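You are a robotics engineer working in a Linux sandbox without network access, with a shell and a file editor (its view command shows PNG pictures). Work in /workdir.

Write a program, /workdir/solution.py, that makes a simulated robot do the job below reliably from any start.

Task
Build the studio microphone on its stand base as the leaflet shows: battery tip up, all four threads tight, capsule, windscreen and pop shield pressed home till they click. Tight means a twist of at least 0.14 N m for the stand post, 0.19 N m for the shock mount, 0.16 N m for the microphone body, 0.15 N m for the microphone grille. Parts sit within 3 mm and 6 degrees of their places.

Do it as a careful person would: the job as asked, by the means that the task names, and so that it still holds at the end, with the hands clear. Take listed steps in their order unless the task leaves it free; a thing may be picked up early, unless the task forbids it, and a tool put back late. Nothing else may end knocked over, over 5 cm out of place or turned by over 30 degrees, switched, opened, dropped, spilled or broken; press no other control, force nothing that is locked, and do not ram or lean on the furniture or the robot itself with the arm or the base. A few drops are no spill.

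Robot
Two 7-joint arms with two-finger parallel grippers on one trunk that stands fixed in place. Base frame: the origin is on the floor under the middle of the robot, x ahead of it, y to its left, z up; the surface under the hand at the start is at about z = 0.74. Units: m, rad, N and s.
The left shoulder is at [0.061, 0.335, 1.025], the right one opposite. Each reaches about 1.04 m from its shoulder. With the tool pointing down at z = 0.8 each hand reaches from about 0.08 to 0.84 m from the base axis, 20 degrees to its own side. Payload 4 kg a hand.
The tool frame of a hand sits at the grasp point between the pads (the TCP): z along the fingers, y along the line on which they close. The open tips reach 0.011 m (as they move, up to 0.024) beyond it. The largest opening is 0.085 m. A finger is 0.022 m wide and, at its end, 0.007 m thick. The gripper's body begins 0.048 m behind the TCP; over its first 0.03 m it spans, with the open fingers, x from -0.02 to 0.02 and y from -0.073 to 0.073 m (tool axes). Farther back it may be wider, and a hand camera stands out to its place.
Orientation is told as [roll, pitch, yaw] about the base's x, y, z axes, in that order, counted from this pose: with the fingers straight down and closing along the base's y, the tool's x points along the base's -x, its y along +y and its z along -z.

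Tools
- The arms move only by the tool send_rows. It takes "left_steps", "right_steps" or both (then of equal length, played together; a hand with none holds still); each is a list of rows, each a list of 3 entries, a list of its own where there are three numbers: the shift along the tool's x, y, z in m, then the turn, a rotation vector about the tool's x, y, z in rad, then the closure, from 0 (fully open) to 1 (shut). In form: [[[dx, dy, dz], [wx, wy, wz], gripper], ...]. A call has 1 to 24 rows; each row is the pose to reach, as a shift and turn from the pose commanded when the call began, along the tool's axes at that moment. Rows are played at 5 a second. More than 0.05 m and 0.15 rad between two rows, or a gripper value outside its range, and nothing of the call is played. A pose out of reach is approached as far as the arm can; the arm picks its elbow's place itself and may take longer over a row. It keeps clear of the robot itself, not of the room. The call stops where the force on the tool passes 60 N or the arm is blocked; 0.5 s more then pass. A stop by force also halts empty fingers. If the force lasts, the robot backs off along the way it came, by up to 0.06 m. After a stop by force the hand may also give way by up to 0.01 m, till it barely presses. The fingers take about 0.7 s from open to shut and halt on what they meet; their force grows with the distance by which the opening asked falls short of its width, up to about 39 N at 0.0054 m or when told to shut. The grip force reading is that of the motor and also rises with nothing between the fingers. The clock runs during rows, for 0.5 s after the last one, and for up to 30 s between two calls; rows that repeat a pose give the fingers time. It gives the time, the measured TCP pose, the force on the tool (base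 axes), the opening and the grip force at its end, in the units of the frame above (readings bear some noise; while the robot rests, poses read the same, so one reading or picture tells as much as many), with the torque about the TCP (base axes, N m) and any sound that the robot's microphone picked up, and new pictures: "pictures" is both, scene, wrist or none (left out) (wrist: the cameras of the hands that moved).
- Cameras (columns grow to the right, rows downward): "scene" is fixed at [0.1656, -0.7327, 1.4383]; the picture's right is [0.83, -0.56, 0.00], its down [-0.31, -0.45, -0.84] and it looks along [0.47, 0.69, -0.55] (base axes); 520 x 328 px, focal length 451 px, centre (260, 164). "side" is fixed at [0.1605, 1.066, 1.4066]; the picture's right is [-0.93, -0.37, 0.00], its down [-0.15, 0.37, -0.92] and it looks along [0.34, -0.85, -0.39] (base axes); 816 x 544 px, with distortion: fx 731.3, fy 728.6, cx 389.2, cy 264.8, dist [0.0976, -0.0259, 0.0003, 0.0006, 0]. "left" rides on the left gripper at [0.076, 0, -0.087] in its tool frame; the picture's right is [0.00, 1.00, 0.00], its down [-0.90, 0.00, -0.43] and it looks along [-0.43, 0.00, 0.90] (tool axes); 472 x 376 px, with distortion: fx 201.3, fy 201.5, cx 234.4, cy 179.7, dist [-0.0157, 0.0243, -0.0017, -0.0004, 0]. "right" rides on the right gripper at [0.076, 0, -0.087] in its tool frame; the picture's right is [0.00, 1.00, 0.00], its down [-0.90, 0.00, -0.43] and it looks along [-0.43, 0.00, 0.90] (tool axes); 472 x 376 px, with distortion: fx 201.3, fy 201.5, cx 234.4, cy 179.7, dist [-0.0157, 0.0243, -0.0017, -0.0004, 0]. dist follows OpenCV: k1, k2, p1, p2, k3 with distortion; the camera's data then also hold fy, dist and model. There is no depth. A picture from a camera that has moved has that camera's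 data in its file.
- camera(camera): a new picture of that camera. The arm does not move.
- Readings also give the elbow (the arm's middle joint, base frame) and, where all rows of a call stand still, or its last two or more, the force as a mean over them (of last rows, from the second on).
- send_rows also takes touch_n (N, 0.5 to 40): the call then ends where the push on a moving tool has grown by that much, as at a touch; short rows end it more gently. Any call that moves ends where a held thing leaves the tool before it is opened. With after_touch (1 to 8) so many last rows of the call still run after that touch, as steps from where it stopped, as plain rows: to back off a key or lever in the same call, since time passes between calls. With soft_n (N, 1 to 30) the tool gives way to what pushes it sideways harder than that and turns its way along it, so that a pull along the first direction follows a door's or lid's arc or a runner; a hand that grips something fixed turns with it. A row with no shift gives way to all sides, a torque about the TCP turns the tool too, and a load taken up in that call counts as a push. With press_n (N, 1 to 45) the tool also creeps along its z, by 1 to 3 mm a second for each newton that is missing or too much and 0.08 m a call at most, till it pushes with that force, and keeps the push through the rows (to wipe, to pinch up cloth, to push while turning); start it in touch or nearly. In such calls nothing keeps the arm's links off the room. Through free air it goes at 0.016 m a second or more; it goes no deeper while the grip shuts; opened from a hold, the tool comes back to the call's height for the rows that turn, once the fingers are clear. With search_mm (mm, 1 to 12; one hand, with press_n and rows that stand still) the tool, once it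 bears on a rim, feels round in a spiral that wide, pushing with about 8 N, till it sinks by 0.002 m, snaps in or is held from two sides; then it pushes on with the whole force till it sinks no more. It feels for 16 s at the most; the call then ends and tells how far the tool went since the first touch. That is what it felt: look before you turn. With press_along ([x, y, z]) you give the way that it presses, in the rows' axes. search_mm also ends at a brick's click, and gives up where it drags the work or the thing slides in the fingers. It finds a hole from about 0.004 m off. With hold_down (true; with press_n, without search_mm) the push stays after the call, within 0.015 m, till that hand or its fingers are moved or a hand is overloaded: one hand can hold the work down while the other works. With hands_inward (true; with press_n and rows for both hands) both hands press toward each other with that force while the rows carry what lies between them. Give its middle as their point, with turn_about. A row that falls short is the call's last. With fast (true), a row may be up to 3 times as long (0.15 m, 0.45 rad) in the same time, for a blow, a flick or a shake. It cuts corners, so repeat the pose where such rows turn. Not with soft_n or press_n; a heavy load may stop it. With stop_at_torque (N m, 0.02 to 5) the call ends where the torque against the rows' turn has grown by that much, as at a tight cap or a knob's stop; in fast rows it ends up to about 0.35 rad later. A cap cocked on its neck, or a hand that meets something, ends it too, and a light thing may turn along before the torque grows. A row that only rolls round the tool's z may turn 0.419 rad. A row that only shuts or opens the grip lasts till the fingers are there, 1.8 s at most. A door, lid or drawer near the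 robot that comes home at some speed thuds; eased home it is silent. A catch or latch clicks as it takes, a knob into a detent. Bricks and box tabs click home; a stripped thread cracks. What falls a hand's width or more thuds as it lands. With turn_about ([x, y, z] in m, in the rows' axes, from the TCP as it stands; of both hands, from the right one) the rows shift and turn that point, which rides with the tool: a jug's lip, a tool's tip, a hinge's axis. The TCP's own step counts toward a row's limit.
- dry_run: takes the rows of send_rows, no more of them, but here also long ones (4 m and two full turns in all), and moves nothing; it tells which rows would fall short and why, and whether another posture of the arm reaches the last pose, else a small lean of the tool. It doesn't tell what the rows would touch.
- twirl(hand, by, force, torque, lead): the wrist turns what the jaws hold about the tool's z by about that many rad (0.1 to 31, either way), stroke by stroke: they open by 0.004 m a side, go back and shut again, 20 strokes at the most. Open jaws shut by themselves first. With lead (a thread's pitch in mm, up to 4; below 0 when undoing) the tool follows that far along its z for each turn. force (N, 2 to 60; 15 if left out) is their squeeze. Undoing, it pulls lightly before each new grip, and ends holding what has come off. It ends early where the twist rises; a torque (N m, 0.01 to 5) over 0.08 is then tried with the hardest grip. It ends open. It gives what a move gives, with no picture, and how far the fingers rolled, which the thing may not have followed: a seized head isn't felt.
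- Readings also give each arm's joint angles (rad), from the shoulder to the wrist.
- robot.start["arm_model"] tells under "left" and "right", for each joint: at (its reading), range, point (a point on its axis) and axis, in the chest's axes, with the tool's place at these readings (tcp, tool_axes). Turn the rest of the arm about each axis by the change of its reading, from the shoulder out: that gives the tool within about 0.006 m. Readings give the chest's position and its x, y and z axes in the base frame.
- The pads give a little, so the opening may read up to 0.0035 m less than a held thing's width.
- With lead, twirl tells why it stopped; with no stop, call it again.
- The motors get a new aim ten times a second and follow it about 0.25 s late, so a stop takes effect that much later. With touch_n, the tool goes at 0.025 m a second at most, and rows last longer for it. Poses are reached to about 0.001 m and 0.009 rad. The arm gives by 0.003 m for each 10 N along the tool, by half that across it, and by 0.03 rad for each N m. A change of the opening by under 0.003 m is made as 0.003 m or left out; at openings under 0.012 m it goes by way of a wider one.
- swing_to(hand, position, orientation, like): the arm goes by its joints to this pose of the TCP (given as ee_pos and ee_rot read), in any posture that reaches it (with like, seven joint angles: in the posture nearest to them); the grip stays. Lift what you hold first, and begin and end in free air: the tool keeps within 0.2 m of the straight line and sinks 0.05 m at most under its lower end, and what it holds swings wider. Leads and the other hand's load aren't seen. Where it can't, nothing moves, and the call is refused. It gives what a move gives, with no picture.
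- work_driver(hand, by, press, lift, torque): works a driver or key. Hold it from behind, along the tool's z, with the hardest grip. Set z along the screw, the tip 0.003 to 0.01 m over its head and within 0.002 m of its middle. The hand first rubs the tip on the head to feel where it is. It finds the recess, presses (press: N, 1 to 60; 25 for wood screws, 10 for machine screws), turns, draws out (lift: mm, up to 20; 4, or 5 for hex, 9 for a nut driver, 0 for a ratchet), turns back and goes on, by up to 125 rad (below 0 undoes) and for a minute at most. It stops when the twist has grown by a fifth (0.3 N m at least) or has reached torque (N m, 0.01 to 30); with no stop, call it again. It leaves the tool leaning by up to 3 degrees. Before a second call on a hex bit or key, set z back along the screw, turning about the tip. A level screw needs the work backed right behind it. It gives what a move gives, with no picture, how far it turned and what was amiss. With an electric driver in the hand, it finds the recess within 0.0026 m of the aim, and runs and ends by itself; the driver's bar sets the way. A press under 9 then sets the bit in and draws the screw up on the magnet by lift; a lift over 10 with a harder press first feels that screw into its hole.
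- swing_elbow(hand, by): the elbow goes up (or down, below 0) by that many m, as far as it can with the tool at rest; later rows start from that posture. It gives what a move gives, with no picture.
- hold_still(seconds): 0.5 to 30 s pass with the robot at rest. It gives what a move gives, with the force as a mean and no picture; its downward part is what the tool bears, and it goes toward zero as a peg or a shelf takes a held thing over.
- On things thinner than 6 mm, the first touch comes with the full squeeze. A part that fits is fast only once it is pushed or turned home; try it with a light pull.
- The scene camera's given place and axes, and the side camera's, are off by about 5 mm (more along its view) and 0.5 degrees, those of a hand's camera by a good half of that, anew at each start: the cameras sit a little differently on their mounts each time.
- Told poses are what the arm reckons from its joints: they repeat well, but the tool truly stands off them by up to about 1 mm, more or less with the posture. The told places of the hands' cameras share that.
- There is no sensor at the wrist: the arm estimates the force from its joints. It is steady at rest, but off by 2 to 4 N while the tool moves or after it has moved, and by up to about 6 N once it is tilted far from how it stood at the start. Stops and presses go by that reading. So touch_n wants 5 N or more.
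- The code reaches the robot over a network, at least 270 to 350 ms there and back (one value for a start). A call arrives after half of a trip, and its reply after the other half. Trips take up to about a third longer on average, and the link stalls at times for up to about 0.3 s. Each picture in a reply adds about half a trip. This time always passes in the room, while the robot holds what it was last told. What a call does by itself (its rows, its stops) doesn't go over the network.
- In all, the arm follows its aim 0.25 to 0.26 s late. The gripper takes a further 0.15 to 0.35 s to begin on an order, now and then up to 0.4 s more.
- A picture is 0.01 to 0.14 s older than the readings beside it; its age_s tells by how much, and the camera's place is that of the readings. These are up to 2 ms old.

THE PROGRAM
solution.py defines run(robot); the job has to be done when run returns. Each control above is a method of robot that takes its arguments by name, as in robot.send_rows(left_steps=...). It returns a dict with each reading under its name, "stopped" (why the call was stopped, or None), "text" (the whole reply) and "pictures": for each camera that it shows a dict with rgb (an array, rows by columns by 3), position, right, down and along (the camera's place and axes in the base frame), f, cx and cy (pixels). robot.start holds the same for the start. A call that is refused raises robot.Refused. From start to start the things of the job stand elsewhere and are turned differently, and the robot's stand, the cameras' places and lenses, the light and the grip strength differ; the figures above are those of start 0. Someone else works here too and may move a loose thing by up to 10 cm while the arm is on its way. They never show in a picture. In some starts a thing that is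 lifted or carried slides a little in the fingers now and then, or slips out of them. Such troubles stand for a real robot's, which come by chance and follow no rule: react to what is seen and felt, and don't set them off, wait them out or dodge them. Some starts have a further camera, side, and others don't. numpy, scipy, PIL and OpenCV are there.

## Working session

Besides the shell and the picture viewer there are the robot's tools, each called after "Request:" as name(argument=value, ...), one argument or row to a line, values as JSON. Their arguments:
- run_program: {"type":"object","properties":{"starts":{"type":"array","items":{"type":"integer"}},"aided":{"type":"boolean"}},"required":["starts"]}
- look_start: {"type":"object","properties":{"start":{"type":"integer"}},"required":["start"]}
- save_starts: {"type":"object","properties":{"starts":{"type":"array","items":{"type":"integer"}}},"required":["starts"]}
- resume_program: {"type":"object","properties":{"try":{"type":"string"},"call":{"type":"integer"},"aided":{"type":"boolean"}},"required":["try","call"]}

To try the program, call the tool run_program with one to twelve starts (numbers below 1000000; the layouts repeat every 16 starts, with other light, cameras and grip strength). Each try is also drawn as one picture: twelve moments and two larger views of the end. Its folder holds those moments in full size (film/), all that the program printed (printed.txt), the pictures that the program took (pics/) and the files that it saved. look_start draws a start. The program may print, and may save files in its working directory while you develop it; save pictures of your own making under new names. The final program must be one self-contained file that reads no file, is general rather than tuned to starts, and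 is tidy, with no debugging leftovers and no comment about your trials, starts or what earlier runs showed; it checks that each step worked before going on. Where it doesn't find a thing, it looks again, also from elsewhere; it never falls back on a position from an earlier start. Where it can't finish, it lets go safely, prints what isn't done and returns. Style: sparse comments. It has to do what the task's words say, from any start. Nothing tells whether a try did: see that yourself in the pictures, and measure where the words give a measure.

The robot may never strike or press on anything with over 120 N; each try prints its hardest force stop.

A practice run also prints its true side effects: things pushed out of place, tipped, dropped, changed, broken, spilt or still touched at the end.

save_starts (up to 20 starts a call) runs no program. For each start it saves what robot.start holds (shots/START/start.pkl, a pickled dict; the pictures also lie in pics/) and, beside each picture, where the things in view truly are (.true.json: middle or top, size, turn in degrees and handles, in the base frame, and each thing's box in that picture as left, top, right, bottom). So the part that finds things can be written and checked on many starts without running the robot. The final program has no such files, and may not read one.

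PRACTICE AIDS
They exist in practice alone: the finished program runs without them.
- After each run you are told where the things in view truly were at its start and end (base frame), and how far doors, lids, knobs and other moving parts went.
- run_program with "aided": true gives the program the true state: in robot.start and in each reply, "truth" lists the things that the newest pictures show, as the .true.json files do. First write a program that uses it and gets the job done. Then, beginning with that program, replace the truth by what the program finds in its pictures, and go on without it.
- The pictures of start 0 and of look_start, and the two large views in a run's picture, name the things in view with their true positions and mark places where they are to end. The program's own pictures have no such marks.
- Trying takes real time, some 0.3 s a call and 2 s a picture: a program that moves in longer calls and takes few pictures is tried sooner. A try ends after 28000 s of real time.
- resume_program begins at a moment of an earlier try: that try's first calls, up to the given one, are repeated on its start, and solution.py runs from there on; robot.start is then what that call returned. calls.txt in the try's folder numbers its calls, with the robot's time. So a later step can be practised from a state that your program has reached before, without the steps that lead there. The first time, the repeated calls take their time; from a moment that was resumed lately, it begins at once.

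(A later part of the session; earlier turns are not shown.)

```bash
cd /workdir && cat src/1_model.py src/5_arm.py
```

```text
"""Build the studio microphone on its stand base.

The wrist cameras find the parts by fitting solid models to the colours they see. The base is
set flat on the free strip of desk; each part is stood up, taken from above, and screwed or
pressed onto it. Lengths are in metres, except in the tables of shapes, which are in mm.
"""
from contextlib import suppress
from dataclasses import dataclass

import cv2
import numpy as np
from scipy.spatial.transform import Rotation

DESK, MAT, TRUNK = 0.740, 0.752, 0.15
UP = np.array([0.0, 0.0, 1.0])
TOOL_DOWN = np.diag([-1.0, 1.0, -1.0])
SIDES = {"left": 1, "right": -1}
ROUND = np.arange(0, 360, 15)


class Trouble(Exception):
    """A step did not work."""


class Slipped(Trouble):
    """A part has left the fingers."""


class NoWay(Trouble):
    """No route leads to a pose."""


# ---------------------------------------------------------------- geometry

def norm(v):
    return np.linalg.norm(v, axis=-1)


def unit(v):
    return v / np.maximum(norm(v), 1e-9)[..., None]


def turn(vector):
    return Rotation.from_rotvec(vector).as_matrix()


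def angle_between(a, b):
    return np.arccos(np.clip(np.sum(a * b, axis=-1), -1, 1))


def swing(a, b):
    """The shortest turn from direction a to direction b, as a rotation vector."""
    return unit(np.cross(a, b)) * angle_between(a, b)


def rolled(R, angle):
    return R @ turn(UP * np.asarray(angle)[..., None])


def heading(angle):
    return np.stack([np.cos(angle), np.sin(angle), np.zeros_like(angle)], axis=-1)


def frame(z, x):
    """Axes with the given z, and x as near to the given one as can be."""
    z, x = np.broadcast_arrays(unit(z), x)
    y = unit(np.cross(z, x))
    return np.stack([np.cross(y, z), y, z], axis=-1)


def placed(points, p, R):
    return points @ np.swapaxes(R, -1, -2) + p[..., None, :]


def placed_spheres(spheres, p, R):
    centres = placed(spheres[..., :3], p, R)
    return np.concatenate([centres, np.broadcast_to(spheres[..., 3:], (*centres.shape[:-1], 1))], -1)


def grid(*axes):
    return np.stack(np.meshgrid(*axes, indexing="ij"), axis=-1).reshape(-1, len(axes))


def climb(score, steps, halvings):
    """Pattern search from zero; score takes a batch of parameter vectors."""
    best = np.zeros(len(steps))
    top = score(best[None])[0]
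    moves = np.concatenate([np.diag(steps), -np.diag(steps)])
    for _ in range(halvings + 1):
        for _ in range(12):
            gains = score(best + moves) - top
            if gains.max() <= 0:
                break
            joint = best + moves.T @ np.maximum(gains, 0) / gains.max()
            joint_gain = score(joint[None])[0] - top
            best = joint if joint_gain > gains.max() else best + moves[gains.argmax()]
            top += max(joint_gain, gains.max())
        moves = moves / 2
    return best, top


# ---------------------------------------------------------------- shapes

(UNKNOWN, WOOD, TEAL, PAPER, GREY, BLACK, CORD, STEEL, BRASS, GOLD, WHITE, GREEN, MESH,
 FOAM, MIRROR) = range(15)
METALS = [STEEL, BRASS, GOLD]


class Piece:
    """A convex solid of one material: an upright cylinder, or a box if it has half sizes."""

    def __init__(self, material, low, high, size, top=None, at=(0, 0), across=False):
        self.material, self.round = material, np.isscalar(size)
        self.span, self.size, self.top = np.array([low, high]), size, top
        self.centre = np.array([*at, (low + high) / 2]) / 1000
        self.axes = np.eye(3)[:, [1, 2, 0]] if across else np.eye(3)
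        self.half = np.array([*np.broadcast_to(size, 2), (high - low) / 2]) / 1000
        if self.round:
            outline = heading(np.linspace(0, 2 * np.pi, 40 if size > 30 else 20, endpoint=False))
        else:
            outline = grid([-1, 1], [-1, 1], [0])
        taper = 1 if top is None else top / size
        self.ends = (outline - UP) * self.half, (outline * taper + UP) * self.half

    def cut(self, lift, floor, ceiling):
        """What lies between two heights of the cylinder once it is lifted, or None."""
        span = self.span + 1000 * lift
        if span[1] > 1000 * floor + 0.5 and span[0] < 1000 * ceiling + 0.5:
            return Piece(self.material, *np.clip(span, 1000 * floor, 1000 * ceiling), self.size, self.top)
        return None

    def points(self, spacing=1.0):
        share = np.linspace(0, 1, 2 + int(2 * self.half[2] / spacing))[:, None, None]
        points = (self.ends[0] * (1 - share) + self.ends[1] * share).reshape(-1, 3)
        return placed(points, self.centre, self.axes)

    def distance(self, points):
        q = np.abs((points - self.centre) @ self.axes)
        if self.round:
            q[..., 0], q[..., 1] = np.hypot(q[..., 0], q[..., 1]), -1
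        q -= self.half
        return norm(np.maximum(q, 0)) + np.minimum(q.max(axis=-1), 0)


class Thing:
    """Pieces stacked along z from the thing's bottom; p and R place it, p is None if lost."""

    def __init__(self, name, pieces):
        self.name, self.p, self.R = name, None, np.eye(3)
        self.grip, self.stood = GRIPS.get(name), []
        self.shape(pieces)

    def shape(self, pieces):
        self.pieces = pieces
        corners = [piece.points() for piece in pieces]
        self.corners = np.concatenate(corners)
        self.cuts = np.cumsum([0] + [len(c) for c in corners])
        self.levels = np.array([piece.centre[2] for piece in pieces])
        self.solids = [piece for piece in pieces if piece.half[2] > 0]
        self.cue = max(self.solids, key=lambda piece: piece.half[0] * piece.half[1:].max())
        self.skin = np.concatenate([piece.points(0.008) for piece in self.solids])
        self.length = self.corners[:, 2].max()
        self.radius = norm(self.corners[:, :2]).max()
        self.round = all(piece.round for piece in pieces)

    @property
    def axis(self):
        return self.R[:, 2]

    @property
    def middle(self):
        return self.p + self.axis * self.length / 2

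    def moved_by(self, p, R):
        """How far its ends would be from where they are."""
        return max(norm(p - self.p), norm(p - self.p + (R[:, 2] - self.axis) * self.length))

    def distance(self, points):
        """Signed distance of points; beyond a few centimetres only a lower bound."""
        result = norm(points - self.middle) - np.hypot(self.radius, self.length / 2)
        near = result < 0.08
        local = (points[near] - self.p) @ self.R
        result[near] = np.min([piece.distance(local) for piece in self.solids], axis=0)
        return result


SOCKET_REACH, DISC_TOP = 0.054, 0.012
SHAPES = {
    "base": [Piece(GREY, 0, 12, 69.5), Piece(GREY, 12, 26, 13), Piece(STEEL, 26, 36, 4.7),
             Piece(BLACK, 12, 34, (8, 11), at=(54, 0)), Piece(STEEL, 34, 34, (8, 11), at=(54, 0)),
             Piece(BLACK, 34.1, 34.1, (2.5, 5.5), at=(54, 0))],
    "post": [Piece(BLACK, 0, 0, 5), Piece(STEEL, 0, 42, 11), Piece(STEEL, 42, 52, 4.7)],
    "shock mount": [Piece(BLACK, 0, 11, 20), Piece(BLACK, 11, 34, 27.3), Piece(CORD, 34, 34, 25),
                    Piece(BLACK, 34.1, 34.1, 17)],
    "body": [Piece(STEEL, 0, 19, 13.5), Piece(BRASS, 19, 40, 22), Piece(BLACK, 40, 43, 22),
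             Piece(BRASS, 43, 68, 22), Piece(GOLD, 68, 78, 18), Piece(BLACK, 78, 78, 7.5)],
    "battery": [Piece(GREEN, 0, 36, 7), Piece(WHITE, 36, 50, 7)],
    "capsule": [Piece(BLACK, 0, 0, 6), Piece(WHITE, 0, 22, 13.2), Piece(GOLD, 22, 34, 12)],
    "grille": [Piece(BLACK, 0, 0, 18.5), Piece(STEEL, 0, 11, 20.7), Piece(MESH, 11, 48, 21.4),
               Piece(MESH, 48, 56, 21.4, top=12)],
    "windscreen": [Piece(BLACK, 0, 0, 18), Piece(FOAM, 0, 45, 28.5), Piece(FOAM, 45, 55, 28.5, top=23)],
    "pop shield": [Piece(STEEL, 0, 18, (2.5, 5.5)), Piece(BLACK, 18, 58, (6, 9)),
                   Piece(BLACK, 58, 138, 3), Piece(BLACK, 174, 182, 40, across=True)],
}

# In mm: the width at the grip, where the fingertips are in a grip from above, and the heights
# at which a slanted grip may cross the axis.
GRIPS = {
    "base": (26, 15, ()),
    "post": (22, 20, (22, 29)),
    "shock mount": (54, 13, (22,)),
    "body": (44, 42, (42, 33, 52)),
    "battery": (14, 28, (26, 18, 34)),
    "capsule": (26.5, 6, (15,)),
    "grille": (43, 18, (26, 34)),
    "windscreen": (57, 18, (26, 34)),
    "pop shield": (18, None, (38, 44)),
}
NECK_WIDTH, NECK_LEVELS, FOAM_SQUEEZE = 6, (122, 98, 74), 0.008


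@dataclass
class Seat:
    bottom: float       # of the seated part, over the bottom of the base
    joint: float        # the height from which the part shows
    inside: float       # this near its seat, the part has passed every rim
    pitch: float = 0.0  # of its thread, in mm
    push: float = 0.0   # a force that makes it click home
    feeler: float = 0.0  # the opening at which the fingertips land on its top


SEATS = {
    "post": Seat(0.026, 0.026, 0.0075, pitch=1.7),
    "shock mount": Seat(0.068, 0.068, 0.0075, pitch=1.7, feeler=0.048),
    "body": Seat(0.085, 0.102, 0.014, pitch=1.5),
    "battery": Seat(0.127, 0.163, 0.03),
    "capsule": Seat(0.163, 0.163, 0.011, push=36),
    "grille": Seat(0.155, 0.155, 0.005, pitch=1.2),
    "windscreen": Seat(0.1665, 0.1665, 0.06, push=20),
    "pop shield": Seat(0.016, 0.034, 0.005, push=30),
}

# The mat's own axes: x from its front edge toward the leaflet, y to the left, z from its top.
MAT_HALF_WIDTH, DESK_EDGE = 0.275, -0.23
LEAFLET_FOOT, LEAFLET_HALF_WIDTH, LEAFLET_LEAN = 0.25, 0.215, np.radians(32)
LEAFLET_TOP, OTHER_LEAFLETS, WALL = 0.28, 0.36, 0.47
BESIDE_MAT, CLUTTER_TOP = 0.33, 0.01
CELL = 0.005
DESK_CELLS = np.arange(DESK_EDGE, 0.36, CELL), np.arange(-0.65, 0.65, CELL)
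FIXTURES = {
    "small ring": ((0.035, -0.126, 0), [Piece(WHITE, 0, 16, 12), Piece(BLACK, 16, 16, 7)]),
    "large ring": ((0.115, 0.129, 0), [Piece(WHITE, 0, 16, 20.5), Piece(TEAL, 16, 16, 14)]),
    "holder": ((0.124, 0.228, 0), [Piece(WHITE, 0, 17, (10, 15))]),
}

WIDEST = 0.085
CAMERA_PLACE, CAMERA_AXES = np.array([0.076, 0.0, -0.087]), frame(np.array([-0.43, 0.0, 0.903]), [0, 1, 0])

# Rows of x, y, z in the tool's axes and a radius; a finger's are from the inner edge of its tip.
FINGER = np.array([(x * side, y, z, 0) for side in (-1, 0, 1) for x, y, z in (
    (11, 0, 0), (11, 7, 0), (11, 0, -18), (11, 8, -14), (11, 0, -36), (12, 15, -24),
    (14, 20, -38), (14, 31, -50), (14, 31, -64), (20, 10, -56))]) / 1000
PALM = np.array([(0, y, -68, 21) for y in (-45, -22, 0, 22, 45)]
                + [(0, 0, z, 42) for z in (-100, -125)]
                + [(0, 0, z, 52) for z in (-160, -200, -240, -280, -320)]
                + [(82, 0, -97, 23), (56, 0, -114, 12), (-41, 0, -94, 21), (-41, 0, -112, 21)]
                + [(62, y, -155, 24) for y in (-28, 0, 28)]) / 1000


def tip_reach(gap):
    return np.sqrt(0.0575 ** 2 - (gap / 2 - 0.0057) ** 2) - 0.033


def hand_spheres(gap):
    """The hand as spheres in its tool axes, for one opening or an array of them."""
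    gap = np.asarray(gap, float)[..., None, None]
    finger = FINGER + gap / 2 * [0, 1, 0, 0] + tip_reach(gap) * [0, 0, 1, 0]
    palm = np.broadcast_to(PALM, (*finger.shape[:-2], *PALM.shape))
    return np.concatenate([finger, finger * [1, -1, 1, 1], palm], axis=-2)


# ---------------------------------------------------------------- arms

LOAD_SHIFTED = "left the tool"
HALF_STROKE = 1.4


def path(corners, R0, R1, stride, turned=(0, 1), winding=0):
    """Rows of poses along the corners, with a rest at each; turned is the share of the way from
    R0 to R1 at each corner. The tool's z swings the short way, and the tool rolls about it."""
    tilt = swing(R0[:, 2], R1[:, 2])
    rest = (turn(tilt) @ R0).T @ R1
    roll = np.arctan2(rest[1, 0], rest[0, 0]) + 2 * np.pi * winding
    keys, rows = np.c_[corners, turned], []
    for start, end in zip(keys, keys[1:]):
        angle = (end[3] - start[3]) * np.hypot(norm(tilt), roll)
        count = int(np.ceil(max(norm(end[:3] - start[:3]) / stride, angle / 0.1)))
        rows += [*np.linspace(start, end, count + 1)[1:], end]
    rows = np.array(rows)
    return rows[:, :3], rolled(turn(rows[:, 3:] * tilt) @ R0, rows[:, 3] * roll)


class Arm:
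    def __init__(self, robot, hand):
        self.robot, self.hand, self.side = robot, hand, SIDES[hand]
        model, chest = robot.start["arm_model"][hand], np.array(robot.start["chest position"])
        self.zero, self.limits = np.array(model["at"]), np.array(model["range"]).T
        self.pivots, self.axes = np.array(model["point"]) + chest, unit(np.array(model["axis"]))
        self.tcp = np.array(model["tcp"]) + chest
        self.tool = Rotation.from_matrix(np.array(model["tool_axes"]).T).as_matrix()
        self.correction, self.calibrated = np.zeros(6), False
        self.closure, self.heard = 0.0, ""
        self.load = None
        self.read(robot.start)

    def read(self, reply):
        self.p = np.array(reply[f"{self.hand}_ee_pos"])
        self.R = Rotation.from_euler("xyz", reply[f"{self.hand}_ee_rot"]).as_matrix() @ TOOL_DOWN
        self.q = np.array(reply[f"{self.hand}_joint angles"])
        self.gap = reply[f"{self.hand}_finger_gap"]
        self.stopped = reply.get("stopped") or ""
        self.listen(reply)
        if self.load:
            self.load.follow()

    def listen(self, reply):
        self.heard += " ".join(line for line in reply["text"].splitlines() if line.startswith("heard"))

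    def kinematics(self, q):
        """Tool poses, Jacobians and the joints' places for a batch of joint angles."""
        R, shift = np.tile(np.eye(3), (len(q), 1, 1)), np.zeros((len(q), 3))
        pivots, axes = np.empty((2, len(q), 7, 3))
        for i in range(7):
            pivots[:, i], axes[:, i] = R @ self.pivots[i] + shift, R @ self.axes[i]
            R = R @ turn(np.outer(q[:, i] - self.zero[i], self.axes[i]))
            shift = pivots[:, i] - R @ self.pivots[i]
        p = R @ self.tcp + shift
        jacobian = np.concatenate([np.cross(axes, p[:, None] - pivots), 0.3 * axes], axis=2)
        return p, R @ self.tool, jacobian.transpose(0, 2, 1), pivots

    def solve(self, p, R, near=None, rounds=25):
        """Joint angles for a batch of poses, and their strain: 0 easy, over 1 out of reach."""
        if near is None:
            way = p - 0.3 * R[:, :, 2] - self.pivots[1]
            q = np.tile([0, 0.5, 0, 1.5, 0, 1.1, 0], (len(p), 1))
            q[:, 0] = self.axes[0, 2] * np.arctan2(way[:, 1], way[:, 0])
            rest = self.kinematics(q)[1].transpose(0, 2, 1) @ R
            q[:, 6] = np.arctan2(rest[:, 1, 0], rest[:, 0, 0]) * (self.axes[6] @ self.tool[:, 2])
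        else:
            q = np.broadcast_to(near, (len(p), 7)).copy()
        low, high = self.limits - [[0] * 6 + [9], [0] * 6 + [-9]]
        for _ in range(rounds):
            at, axes, jacobian, _ = self.kinematics(q)
            error = np.c_[p - at, 0.3 * Rotation.from_matrix(R @ axes.transpose(0, 2, 1)).as_rotvec()]
            transposed = jacobian.transpose(0, 2, 1)
            inverse = transposed @ np.linalg.inv(jacobian @ transposed + 2e-4 * np.eye(6))
            wish = (0.3 * (np.clip(q, low + 0.5, high - 0.5) - q) - q * [0, 0, 0.1, 0, 0, 0, 0])
            step = wish + (inverse @ (error[..., None] - jacobian @ wish[..., None]))[..., 0]
            q = np.clip(q + step / np.maximum(1, np.abs(step).max(axis=1) / 0.4)[:, None], low, high)
        if near is None:
            q[:, 6] = (q[:, 6] + np.pi) % (2 * np.pi) - np.pi
        room = np.c_[q - self.limits[0], self.limits[1] - q, 1.6 - q[:, 0], q[:, 3] - 0.25, q[:, 5] - 0.05]
        strain = np.maximum(0, 1 - room / 0.45) ** 2 * 1.7
        return q, strain.max(axis=1) + np.maximum(0, norm(error) - 0.002) / 0.003

    def upright(self, p, roll):
        """The tool's axes when it points down at p, rolled from the middle of the wrist's range."""
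        return rolled(frame(-UP, p - self.pivots[1]), roll)

    def forearm(self, q):
        """Spheres along the lower forearm, for a batch of joint angles."""
        pivots = self.kinematics(q)[3]
        centres = pivots[:, 5:6] + (pivots[:, 3:4] - pivots[:, 5:6]) * np.linspace(0, 0.45, 4)[:, None]
        return np.pad(centres, ((0, 0), (0, 0), (0, 1)), constant_values=0.06)

    def play(self, ps, Rs, **options):
        """Send the tool through these poses; False if a call was stopped."""
        for first in range(0, len(ps), 24):
            shifts = (ps[first:first + 24] - self.p) @ self.R
            turns = Rotation.from_matrix(self.R.T @ Rs[first:first + 24]).as_rotvec()
            rows = [[s, t, self.closure] for s, t in zip(shifts.tolist(), turns.tolist())]
            self.read(self.robot.send_rows(**{f"{self.hand}_steps": rows}, **options))
            if self.stopped:
                return False
        return True

    def move(self, p, R=None, stride=0.02, **options):
        """Go straight to a pose, also if the load shifts; False if something else stops the tool."""
        R = self.R if R is None else R
        while not self.play(*path([self.p, p], self.R, R, stride), **options):
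            if LOAD_SHIFTED not in self.stopped:
                return False
        return True

    def roll_wrist(self, to):
        """Roll the tool in place till the last joint is at about that angle."""
        roll = (to - self.q[6]) * (self.axes[6] @ self.tool[:, 2])
        rolls = np.linspace(0, roll, 2 + int(abs(roll) / 0.125))[1:]
        self.play(np.tile(self.p, (len(rolls), 1)), rolled(self.R, rolls))

    def mend_posture(self):
        """The arm lets its elbow sink, winds its wrist up, or begins with its shoulder turned
        round; the plans count on the plain posture with the elbow up."""
        if abs(self.solve(self.p[None], self.R[None])[0][0, 6] - self.q[6]) > 4:
            self.roll_wrist(np.sign(self.q[6]) * HALF_STROKE)
        q = self.solve(self.p[None], self.R[None])[0][0]
        if self.p[2] > 1.0 and not self.load and abs(q[0] - self.q[0]) > 1.0:
            angles = Rotation.from_matrix(self.R @ TOOL_DOWN).as_euler("xyz")
            with suppress(self.robot.Refused):
                self.read(self.robot.swing_to(hand=self.hand, position=self.p.tolist(),
                                              orientation=angles.tolist(), like=q.tolist()))
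        wanted, now = self.kinematics(np.array([q, self.q]))[3][:, 3, 2]
        if wanted - now > 0.015:
            self.read(self.robot.swing_elbow(hand=self.hand, by=float(wanted - now)))

    def settle_at(self, p, R):
        for _ in range(3):
            if norm(p - self.p) > 0.0004 or norm(R - self.R).max() > 0.004:
                self.move(p, R)

    def grip(self, gap):
        self.closure = float(np.clip(1 - gap / WIDEST, 0, 1))
        self.play(self.p[None], self.R[None])

    def press(self, force, seconds, **options):
        rows = int(5 * seconds)
        self.play(np.tile(self.p, (rows, 1)), np.tile(self.R, (rows, 1, 1)), press_n=force,
                  press_along=(-UP @ self.R).tolist(), **options)
```

```bash
cd /workdir && cat src/7_job.py
```

```text
# ---------------------------------------------------------------- the job

# Two rounds of looks for each hand: x, y toward its own side, pitch, and yaw toward its own side.
SURVEYS = (((0.45, 0.26, 0, 15), (0.47, 0.02, 0, 0), (0.62, 0.08, -12, 0), (0.62, 0.30, -12, 20)),
           ((0.62, 0.45, -5, 40), (0.44, 0.40, 16, 40), (0.44, 0.12, 20, 10), (0.54, 0.12, 0, 90)))
SURVEY_HEIGHT = 1.02
SEARCH_ORDER = ("pop shield", "base", "windscreen", "shock mount", "body", "grille", "capsule",
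                "battery", "post")
FLAT = [0.006, 0.006, 0, 0, 0, 0.1]
CLEAR = SAG + 0.015
TIGHT, THREAD_TURN = 0.32, 17.5
TANG_SWING = 0.0018  # toward the hand, as the leaning pop shield is drawn from its holder
PROBES = sorted(grid(*[np.arange(-3, 4) * 0.0017] * 2, [0]), key=norm)[:29]


class Job:
    def __init__(self, robot):
        self.robot, self.scene = robot, Scene()
        self.arms = {hand: Arm(robot, hand) for hand in SIDES}

    # ------------------------------------------------------------ moving

    def travel(self, arm, p, R):
        for other in self.arms.values():
            if other is not arm:
                self.park(other)
        self.drive(arm, p, R)

    def drive(self, arm, p, R):
        arm.mend_posture()
        for _ in range(4):
            if not arm.play(*plan_route(self.scene, arm, p, R)) and LOAD_SHIFTED not in arm.stopped:
                raise Trouble(f"the {arm.hand} arm was stopped on its way: {arm.stopped}")
            arm.mend_posture()
            if norm(p - arm.p) < 0.012 and norm(R - arm.R).max() < 0.05:
                return
        raise Trouble(f"the {arm.hand} arm did not get there")

    def park(self, arm):
        p = np.array([0.54, 0.6 * arm.side, 1.1])
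        if norm(p - arm.p) > 0.03:
            self.drive(arm, p, turn(UP * 1.3 * arm.side) @ TOOL_DOWN)

    # ------------------------------------------------------------ seeing

    def look(self, arm):
        reply = self.robot.camera(camera=arm.hand)
        arm.listen(reply)
        view = View(reply["pictures"][arm.hand], arm.correction, arm.gap)
        if self.scene.mat:
            view.classify(self.scene.mat)
        return view

    def look_around(self, poses):
        views = []
        for arm in self.arms.values():
            for x, y, pitch, yaw in poses:
                R = Rotation.from_euler("yz", [pitch, yaw * arm.side], degrees=True).as_matrix()
                with suppress(NoWay):
                    self.travel(arm, np.array([x, y * arm.side, SURVEY_HEIGHT]), R @ TOOL_DOWN)
                    views.append(self.look(arm))
        return views

    def lost(self):
        parts = self.scene.parts
        return [parts[name] for name in SEARCH_ORDER if name in parts and parts[name].p is None]

    def survey(self):
        """Look over the desk for the parts whose places are not known."""
        scene, views = self.scene, []
        for poses, least in zip(SURVEYS, (2.5 * SURE, SURE)):
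            if not self.lost():
                return
            views += self.look_around(poses)
            if not scene.mat:
                scene.find_mat(views)
                for view in views:
                    view.classify(scene.mat)
            for part in self.lost():
                part.p, part.R = Fit(scene, part, views).find(least)
            if scene.mat.clutter is None and not self.lost():
                scene.map_clutter(views)

    def review(self, views, target):
        """Bring the target up to date, dropping views that the newest one does not bear out."""
        scene = self.scene
        if target.name == "pop shield":
            holder = scene.holder
            holder.p, _ = Fit(scene, holder, views).adjust(holder.p, holder.R, [0.004, 0.004, 0, 0, 0, 0])
        pose, newest = Fit(scene, target, views).find(), Fit(scene, target, views[-1:])
        if len(views) > 1 and (pose[0] is None or newest.quality(*pose) < 2 * SURE):
            del views[:-1]
            pose = newest.find()
        target.p, target.R = pose

    def review_neighbours(self, views, target, around):
        """Bring the parts near a place up to date; those that have gone are lost."""
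        for part in self.scene.things(target):
            if part.grip and part.round and norm(part.middle - around) < 0.2:
                fit = Fit(self.scene, part, views)
                if fit.in_sight():
                    pose = fit.adjust(part.p, part.R, FLAT, part.middle)
                    quality = fit.quality(*pose)
                    found = fit.find() if quality < SURE else pose
                    part.p, part.R = pose if found[0] is None and quality > 0 else found

    def calibrate(self, arm):
        """Find how the camera sits on its mount from how the base seems to move between views."""
        base, views = self.scene.base, []
        for roll, height, x, y in ((-2.1, 0.2, 0, 0), (-2.1, 0.1, 0, 0.06), (0, 0.1, -0.06, 0),
                                   (0, 0.2, 0, 0), (2.1, 0.2, 0, 0), (2.1, 0.1, 0, -0.06)):
            R = arm.upright(base.p, roll)
            self.travel(arm, base.p + R @ [x, y, -height], R)
            views.append(self.look(arm))
        prior = np.eye(6, 8) / np.array([0.003, 0.003, 0.004, 0.006, 0.006, 0.006])[:, None]
        for _ in range(3):
            rows, misses = [prior], [-prior[:, :6] @ arm.correction]
            for view in views:
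                fit = Fit(self.scene, base, [view])
                p, base.R = fit.adjust(base.p, base.R, [0.006, 0.006, 0.006, 0, 0, 0.1])
                if fit.quality(p, base.R) < 2 * SURE or norm(p - base.p) > 0.025:
                    base.p = None
                    raise Trouble("the base is not where it was")
                ray = p + DISC_TOP * UP - view.p
                weight = (np.eye(3) - 0.8 * np.outer(unit(ray), unit(ray))) / 0.0002
                rows.append(weight @ np.c_[-view.R, -np.cross(view.R.T, ray).T, np.eye(3, 2)])
                misses.append(weight @ (p - base.p))
            change = np.linalg.lstsq(np.concatenate(rows), np.concatenate(misses), rcond=None)[0]
            arm.correction = arm.correction + change[:6]
            base.p = base.p + [*change[6:], 0]
            for view in views:
                view.aim(arm.correction)
        arm.calibrated = True

    def locate_base(self, arm):
        """Place the base by two views from opposite sides, whose errors cancel."""
        base, views = self.scene.base, []
        rolls = [arm.upright(base.p, roll) for roll in (-np.pi / 2, np.pi / 2)]
        for R in sorted(rolls, key=lambda R: norm(R - arm.R).sum()):
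            self.travel(arm, base.p + UP * (base.length + 0.06), R)
            views.append(self.look(arm))
        fit = Fit(self.scene, base, views)
        pose = fit.adjust(base.p, base.R, FLAT)
        if fit.quality(*pose) < 2 * SURE or base.moved_by(*pose) > 0.008:
            base.p, base.R = fit.find()
            raise Trouble("the base is not where it was")
        base.p, base.R = pose

    def check_hold(self, arm):
        """Before a part goes in: see that the base has stayed. The grip hardly feels the soft
        windscreen, so that is looked for as well."""
        part, base, views = arm.load.part, self.scene.base, [self.look(arm)]
        fit = Fit(self.scene, base, views)
        pose = fit.adjust(base.p, base.R, FLAT)
        if fit.quality(*pose) < SURE or base.moved_by(*pose) > 0.006:
            pose = fit.find()
            if pose[0] is not None:
                base.p, base.R = pose
            raise Trouble("the base is not where it was")
        if arm.load.soft:
            fit = Fit(self.scene, part, views)
            if fit.quality(*fit.adjust(part.p, part.R, [0.001, 0.001, 0.004, 0, 0, 0])) < SURE:
                arm.load = part.p = None
                raise Slipped("the windscreen slipped out of the fingers")

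    # ------------------------------------------------------------ handling

    def approach(self, part, failed):
        """Bring a hand before the part, with a grasp planned on looks from nearby and from there."""
        views, searches = [], 0
        for _ in range(14):
            if part.p is None or (self.lost() and searches < 2):
                searches += 1
                self.survey()
            if part.p is None:
                raise Trouble(f"the {part.name} was not found")
            grasp = plan_grasp(self.scene, self.arms, part, failed)
            if grasp is None:
                part.p = None
                raise Trouble(f"the {part.name} is out of the hands' reach")
            arm = grasp.arm
            there = norm(grasp.before - arm.p) < 0.03 and norm(grasp.R - arm.R).max() < 0.4
            try:
                self.travel(arm, *((grasp.before, grasp.R) if views else plan_side_view(self.scene, grasp)))
            except NoWay:
                failed.append(grasp)
                continue
            if there and len(views) == 2:
                return grasp
            views = views[-1:] + [self.look(arm)]
            self.review(views, part)
            if searches < 2:
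                self.review_neighbours(views, part, grasp.p)
            if part.p is None:
                views = []
        raise Trouble(f"the {part.name} could not be made out")

    def close_on(self, grasp):
        arm = grasp.arm
        arm.grip(grasp.width - FOAM_SQUEEZE if grasp.soft else 0)
        if not grasp.holds():
            raise Trouble(f"the fingers did not close on the {grasp.part.name}")

    def reach(self, grasp, p, R):
        """Put the open fingers round the part."""
        arm = grasp.arm
        arm.grip(grasp.opening)
        arm.settle_at(p - STAND_OFF * R[:, 2], R)
        arm.move(p, R, 0.005, touch_n=10)
        if norm(p - arm.p) > 0.004:
            raise Trouble(f"the hand met something near the {grasp.part.name}")

    def is_there(self, grasp):
        """With the open fingers in place: whether the part is still between them."""
        part = grasp.part
        fit = Fit(self.scene, part, [self.look(grasp.arm)])
        p, R = fit.adjust(part.p, part.R, [0.006, 0.006, 0, 0, 0, 0])
        return fit.area(p, R) < 500 or (fit.quality(p, R) > SURE / 2 and norm(p - part.p) < 0.012)

    def pick(self, grasp):
        arm, part = grasp.arm, grasp.part
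        self.reach(grasp, grasp.p, grasp.R)
        if not self.is_there(grasp):
            raise Trouble(f"the {part.name} is no longer where it was")
        self.close_on(grasp)
        if grasp.use == FIT and part.round:
            arm.grip(grasp.width + 0.008)
            arm.move(grasp.p, rolled(grasp.R, np.pi / 2))
            self.close_on(grasp)
            part.p, part.R = np.r_[arm.p[:2], part.p[2]], np.eye(3)
        grasp.fix(arm.p, arm.R)
        arm.load = grasp
        if not arm.move(arm.p + 0.03 * UP, stride=0.01):
            raise Trouble(f"the {part.name} did not come up")

    def let_go(self, arm, opening):
        """Open the fingers and draw them back."""
        arm.load = None
        arm.grip(min(opening, WIDEST))
        arm.move(arm.p - STAND_OFF * arm.R[:, 2])
        arm.grip(WIDEST)

    def set_down(self, grasp):
        arm, part = grasp.arm, grasp.part
        place = plan_place(self.scene, self.arms, grasp)
        if place is None:
            raise Trouble(f"there is no room for the {part.name}")
        p, R = grasp.holding(*place)
        self.travel(arm, p + 0.025 * UP, R)
        arm.move(p - 0.009 * UP, R, 0.003, touch_n=14 if part is self.scene.base else 5)
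        part.p, part.R = place
        if grasp.use == STAND:
            part.stood.append(part.p)
        self.let_go(arm, grasp.width + 0.02)

    def put_anywhere(self, arm):
        """Lower the load straight down till it bears, and let go."""
        part = arm.load.part
        arm.move(arm.p - (arm.p[2] - DESK) * UP, stride=0.005, touch_n=6)
        arm.load = part.p = None

    def empty_hands(self):
        """After a step that went wrong: set down what is held, and draw the hands back."""
        for arm in self.arms.values():
            if arm.load:
                self.attempt(self.set_down, arm.load)
            if arm.load:
                self.attempt(self.put_anywhere, arm)
            if arm.closure > 0:
                self.attempt(self.let_go, arm, arm.gap + 0.012)

    def fetch(self, part):
        """Take the part in the grasp that fits it, standing it up first if need be; the base is
        only set down in its working place."""
        failed = []
        for _ in range(10):
            grasp = self.approach(part, failed)
            try:
                self.pick(grasp)
                if grasp.use == FIT:
                    return grasp
                self.set_down(grasp)
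                failed.clear()
                if part is self.scene.base:
                    return grasp
            except Trouble as trouble:
                print(trouble)
                failed.append(grasp)
                self.empty_hands()
        raise Trouble(f"the {part.name} could not be taken")

    # ------------------------------------------------------------ fitting

    def probe(self, arm, p, R, over, inside):
        """Lower the load till the tool is about at p, trying nearby if it lands on a rim. A load
        that has slid in the fingers stops early even in its hole, so depths are also compared."""
        self.travel(arm, p + UP * (over + CLEAR), R)
        offsets, heights = list(PROBES), []
        while offsets and len(heights) < 2 * len(PROBES):
            offset = offsets.pop(0)
            arm.settle_at(np.r_[p[:2], arm.p[2]] + offset, R)
            bears = not arm.move(p + offset - 0.004 * UP, R, 0.002, touch_n=5)
            if arm.p[2] - p[2] > inside:
                bears = not arm.move(p + offset - 0.004 * UP, R, 0.002, touch_n=5)
            height = arm.p[2] - p[2]
            if self.popped() or not (bears or arm.load.soft):
                break
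            if height < inside or (heights and height < heights[-1][0] - 0.003):
                return
            if heights and height > heights[-1][0] + 0.003:
                offsets.insert(0, heights[-1][1])
            heights.append((height, offset))
            arm.move(arm.p + (inside + 0.005) * UP, R)
        arm.move(np.r_[arm.p[:2], p[2] + over + CLEAR], R, 0.004)
        raise Trouble(f"the {arm.load.part.name} did not go in")

    def feel_in(self, arm, p, R, over):
        """Lower the pop shield till the tool is about at p, and let the tool feel for the slot
        if the tang lands on its rim. False if it does not sink near there."""
        self.travel(arm, p + UP * (over + CLEAR), R)
        arm.settle_at(p + UP * (over + CLEAR), R)
        arm.move(p - 0.004 * UP, R, 0.002, touch_n=5)
        landed = arm.p[2]
        if landed - p[2] > SEATS["pop shield"].inside:
            arm.press(9, 0.4, search_mm=6)
        return norm(arm.p[:2] - p[:2]) < 0.0075 and arm.p[2] < max(p[2] + over - 0.005, landed - 0.01)

    def present(self, grasp, over):
        """Bring the part near its seat; returns the tool's pose that will seat it."""
        arm, part = grasp.arm, grasp.part
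        p, R = grasp.holding(*self.scene.seat(part))
        if part.round:
            Rs = rolled(grasp.R, np.linspace(-np.pi, np.pi, 13))
            q, strain = arm.solve(np.tile(p, (13, 1)), Rs)
            strain += SEATS[part.name].pitch * np.maximum(-q[:, 6], 0)
            R = frame(-UP, Rs[np.argmin(strain + 0.1 * norm(Rs - grasp.R).max(axis=1))][:, 0])
        self.travel(arm, p + UP * (over + CLEAR) + 0.05 * self.scene.base.R[:, 0], R)
        self.check_hold(arm)
        arm.heard = arm.heard.replace("snap", "")
        return p, R

    def popped(self):
        """Whether a catch has been heard to let go."""
        return any("pop" in arm.heard for arm in self.arms.values())

    def screw(self, grasp):
        """Turn the part, stroke by stroke; True once it is tight. A rise of the twist before the
        thread has run out only counts if it comes again."""
        arm, turned, rises = grasp.arm, 0, 0
        for _ in range(13):
            reply = self.robot.twirl(hand=arm.hand, by=max(float(arm.q[6]), 0) + HALF_STROKE, force=15,
                                     torque=TIGHT, lead=SEATS[grasp.part.name].pitch)
            arm.read(reply)
            turned += reply["fingers rolled"]
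            rises = rises + 1 if "twist" in arm.stopped else 0
            if rises >= (1 if turned > THREAD_TURN else 2):
                return True
            if arm.stopped and not rises:
                break
            arm.grip(grasp.width + 0.008)
            arm.roll_wrist(HALF_STROKE)
        return False

    def push_home(self, arm, part):
        """Feel for the part's top with the fingertips, and press on it if it has yet to click.
        Returns how far the top then is above its place."""
        seat, R = SEATS[part.name], frame(-UP, arm.R[:, 0])
        top = self.scene.base.p + UP * (seat.bottom + part.length + tip_reach(seat.feeler))
        arm.grip(seat.feeler)
        arm.move(np.r_[top[:2], arm.p[2]], R)
        for share in (0.7, 1, 0):
            arm.move(top - 0.007 * UP, R, 0.004, touch_n=6)
            excess = arm.p[2] - top[2]
            if not share * seat.push or "snap" in arm.heard or not -0.005 < excess < 0.012:
                break
            arm.press(share * seat.push, 2)
            arm.move(arm.p + 0.01 * UP, R)
        arm.move(top + 0.04 * UP, R)
        arm.grip(WIDEST)
        return excess

    def take_off(self, grasp):
        """Lift a part that sits badly off its seat again."""
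        arm, part, pitch = grasp.arm, grasp.part, SEATS[grasp.part.name].pitch
        if pitch:
            arm.read(self.robot.twirl(hand=arm.hand, by=-8 * np.pi, force=30, lead=-pitch))
        self.close_on(grasp)
        if arm.move(arm.p + 0.06 * UP, stride=0.004, touch_n=9):
            arm.load = grasp
            grasp.follow()

    def fit(self, grasp):
        """Put a round part on the microphone, and screw or press it home."""
        arm, part, scene, seat = grasp.arm, grasp.part, self.scene, SEATS[grasp.part.name]
        over, grasp.opening = scene.base.length - seat.bottom, grasp.width + 0.016
        p, R = self.present(grasp, over)
        try:
            self.probe(arm, p, R, over, seat.inside)
        except Slipped as slip:
            print(slip)
        held, arm.load = bool(arm.load), None
        part.p, part.R = scene.seat(part)
        for _ in range(3):
            tight = held and seat.pitch and self.screw(grasp)
            self.let_go(arm, grasp.width + 0.008)
            excess = self.push_home(arm, part)
            if excess < -0.005:
                part.p = None
                raise Trouble(f"the {part.name} did not stay on")
            if excess < 0.002 and (tight or not seat.pitch) and ("snap" in arm.heard or not seat.push):
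                return
            print(f"the {part.name} is not home yet")
            self.reach(grasp, p + excess * UP, R)
            self.close_on(grasp)
            held = True
        self.take_off(grasp)
        raise Trouble(f"the {part.name} would not go home")

    def plug_in(self, grasp):
        """Put the pop shield's tang in its socket, and press till it clicks."""
        arm, part, seat = grasp.arm, grasp.part, SEATS[grasp.part.name]
        over, outward = seat.joint - seat.bottom, self.scene.base.R[:, 0]
        p, R = self.present(grasp, over)
        aim = p = p - TANG_SWING * outward
        with suppress(Slipped):
            for _ in range(3):
                if self.feel_in(arm, aim, R, over):
                    arm.press(seat.push, 2)
                if "snap" in arm.heard:
                    break
                aim = p - 0.004 * np.sign((arm.p - p) @ outward) * outward
                arm.move(np.r_[arm.p[:2], p[2] + over + CLEAR], R, 0.004, touch_n=12)
        if "snap" not in arm.heard:
            raise Trouble("the pop shield did not click home")
        part.p, part.R = self.scene.seat(part)
        self.let_go(arm, grasp.width + 0.012)

    def advance(self):
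        """Do the next step."""
        scene, base = self.scene, self.scene.base
        if self.popped() and self.remaining()[0] == "grille":
            print("the capsule has come off")
            scene.lose_last()
        for arm in self.arms.values():
            arm.heard = ""
        self.survey()
        if base not in scene.fitted or base.p is None or not scene.stands(base):
            self.fetch(base)
            scene.fitted += [base] * (base not in scene.fitted)
        for arm in self.arms.values():
            if not arm.calibrated:
                self.calibrate(arm)
        self.locate_base(self.arms[FITTER])
        part = scene.parts[self.remaining()[0]]
        (self.fit if part.round else self.plug_in)(self.fetch(part))
        scene.join(part)

    def remaining(self):
        done = [part.name for part in self.scene.fitted]
        return [name for name in SEATS if name not in done]

    def attempt(self, action, *arguments):
        """False if the action failed in any way; the hands can then still be emptied."""
        try:
            action(*arguments)
        except Exception as trouble:
            print(trouble)
            return False
        return True


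def run(robot):
    job, setbacks = Job(robot), 0
    while job.remaining() and setbacks < 6:
        if job.attempt(job.advance):
            setbacks = 0
        else:
            setbacks += 1
            job.empty_hands()
    for arm in job.arms.values():
        job.attempt(job.park, arm)
    if job.remaining():
        print("Not fitted:", ", ".join(job.remaining()))
```

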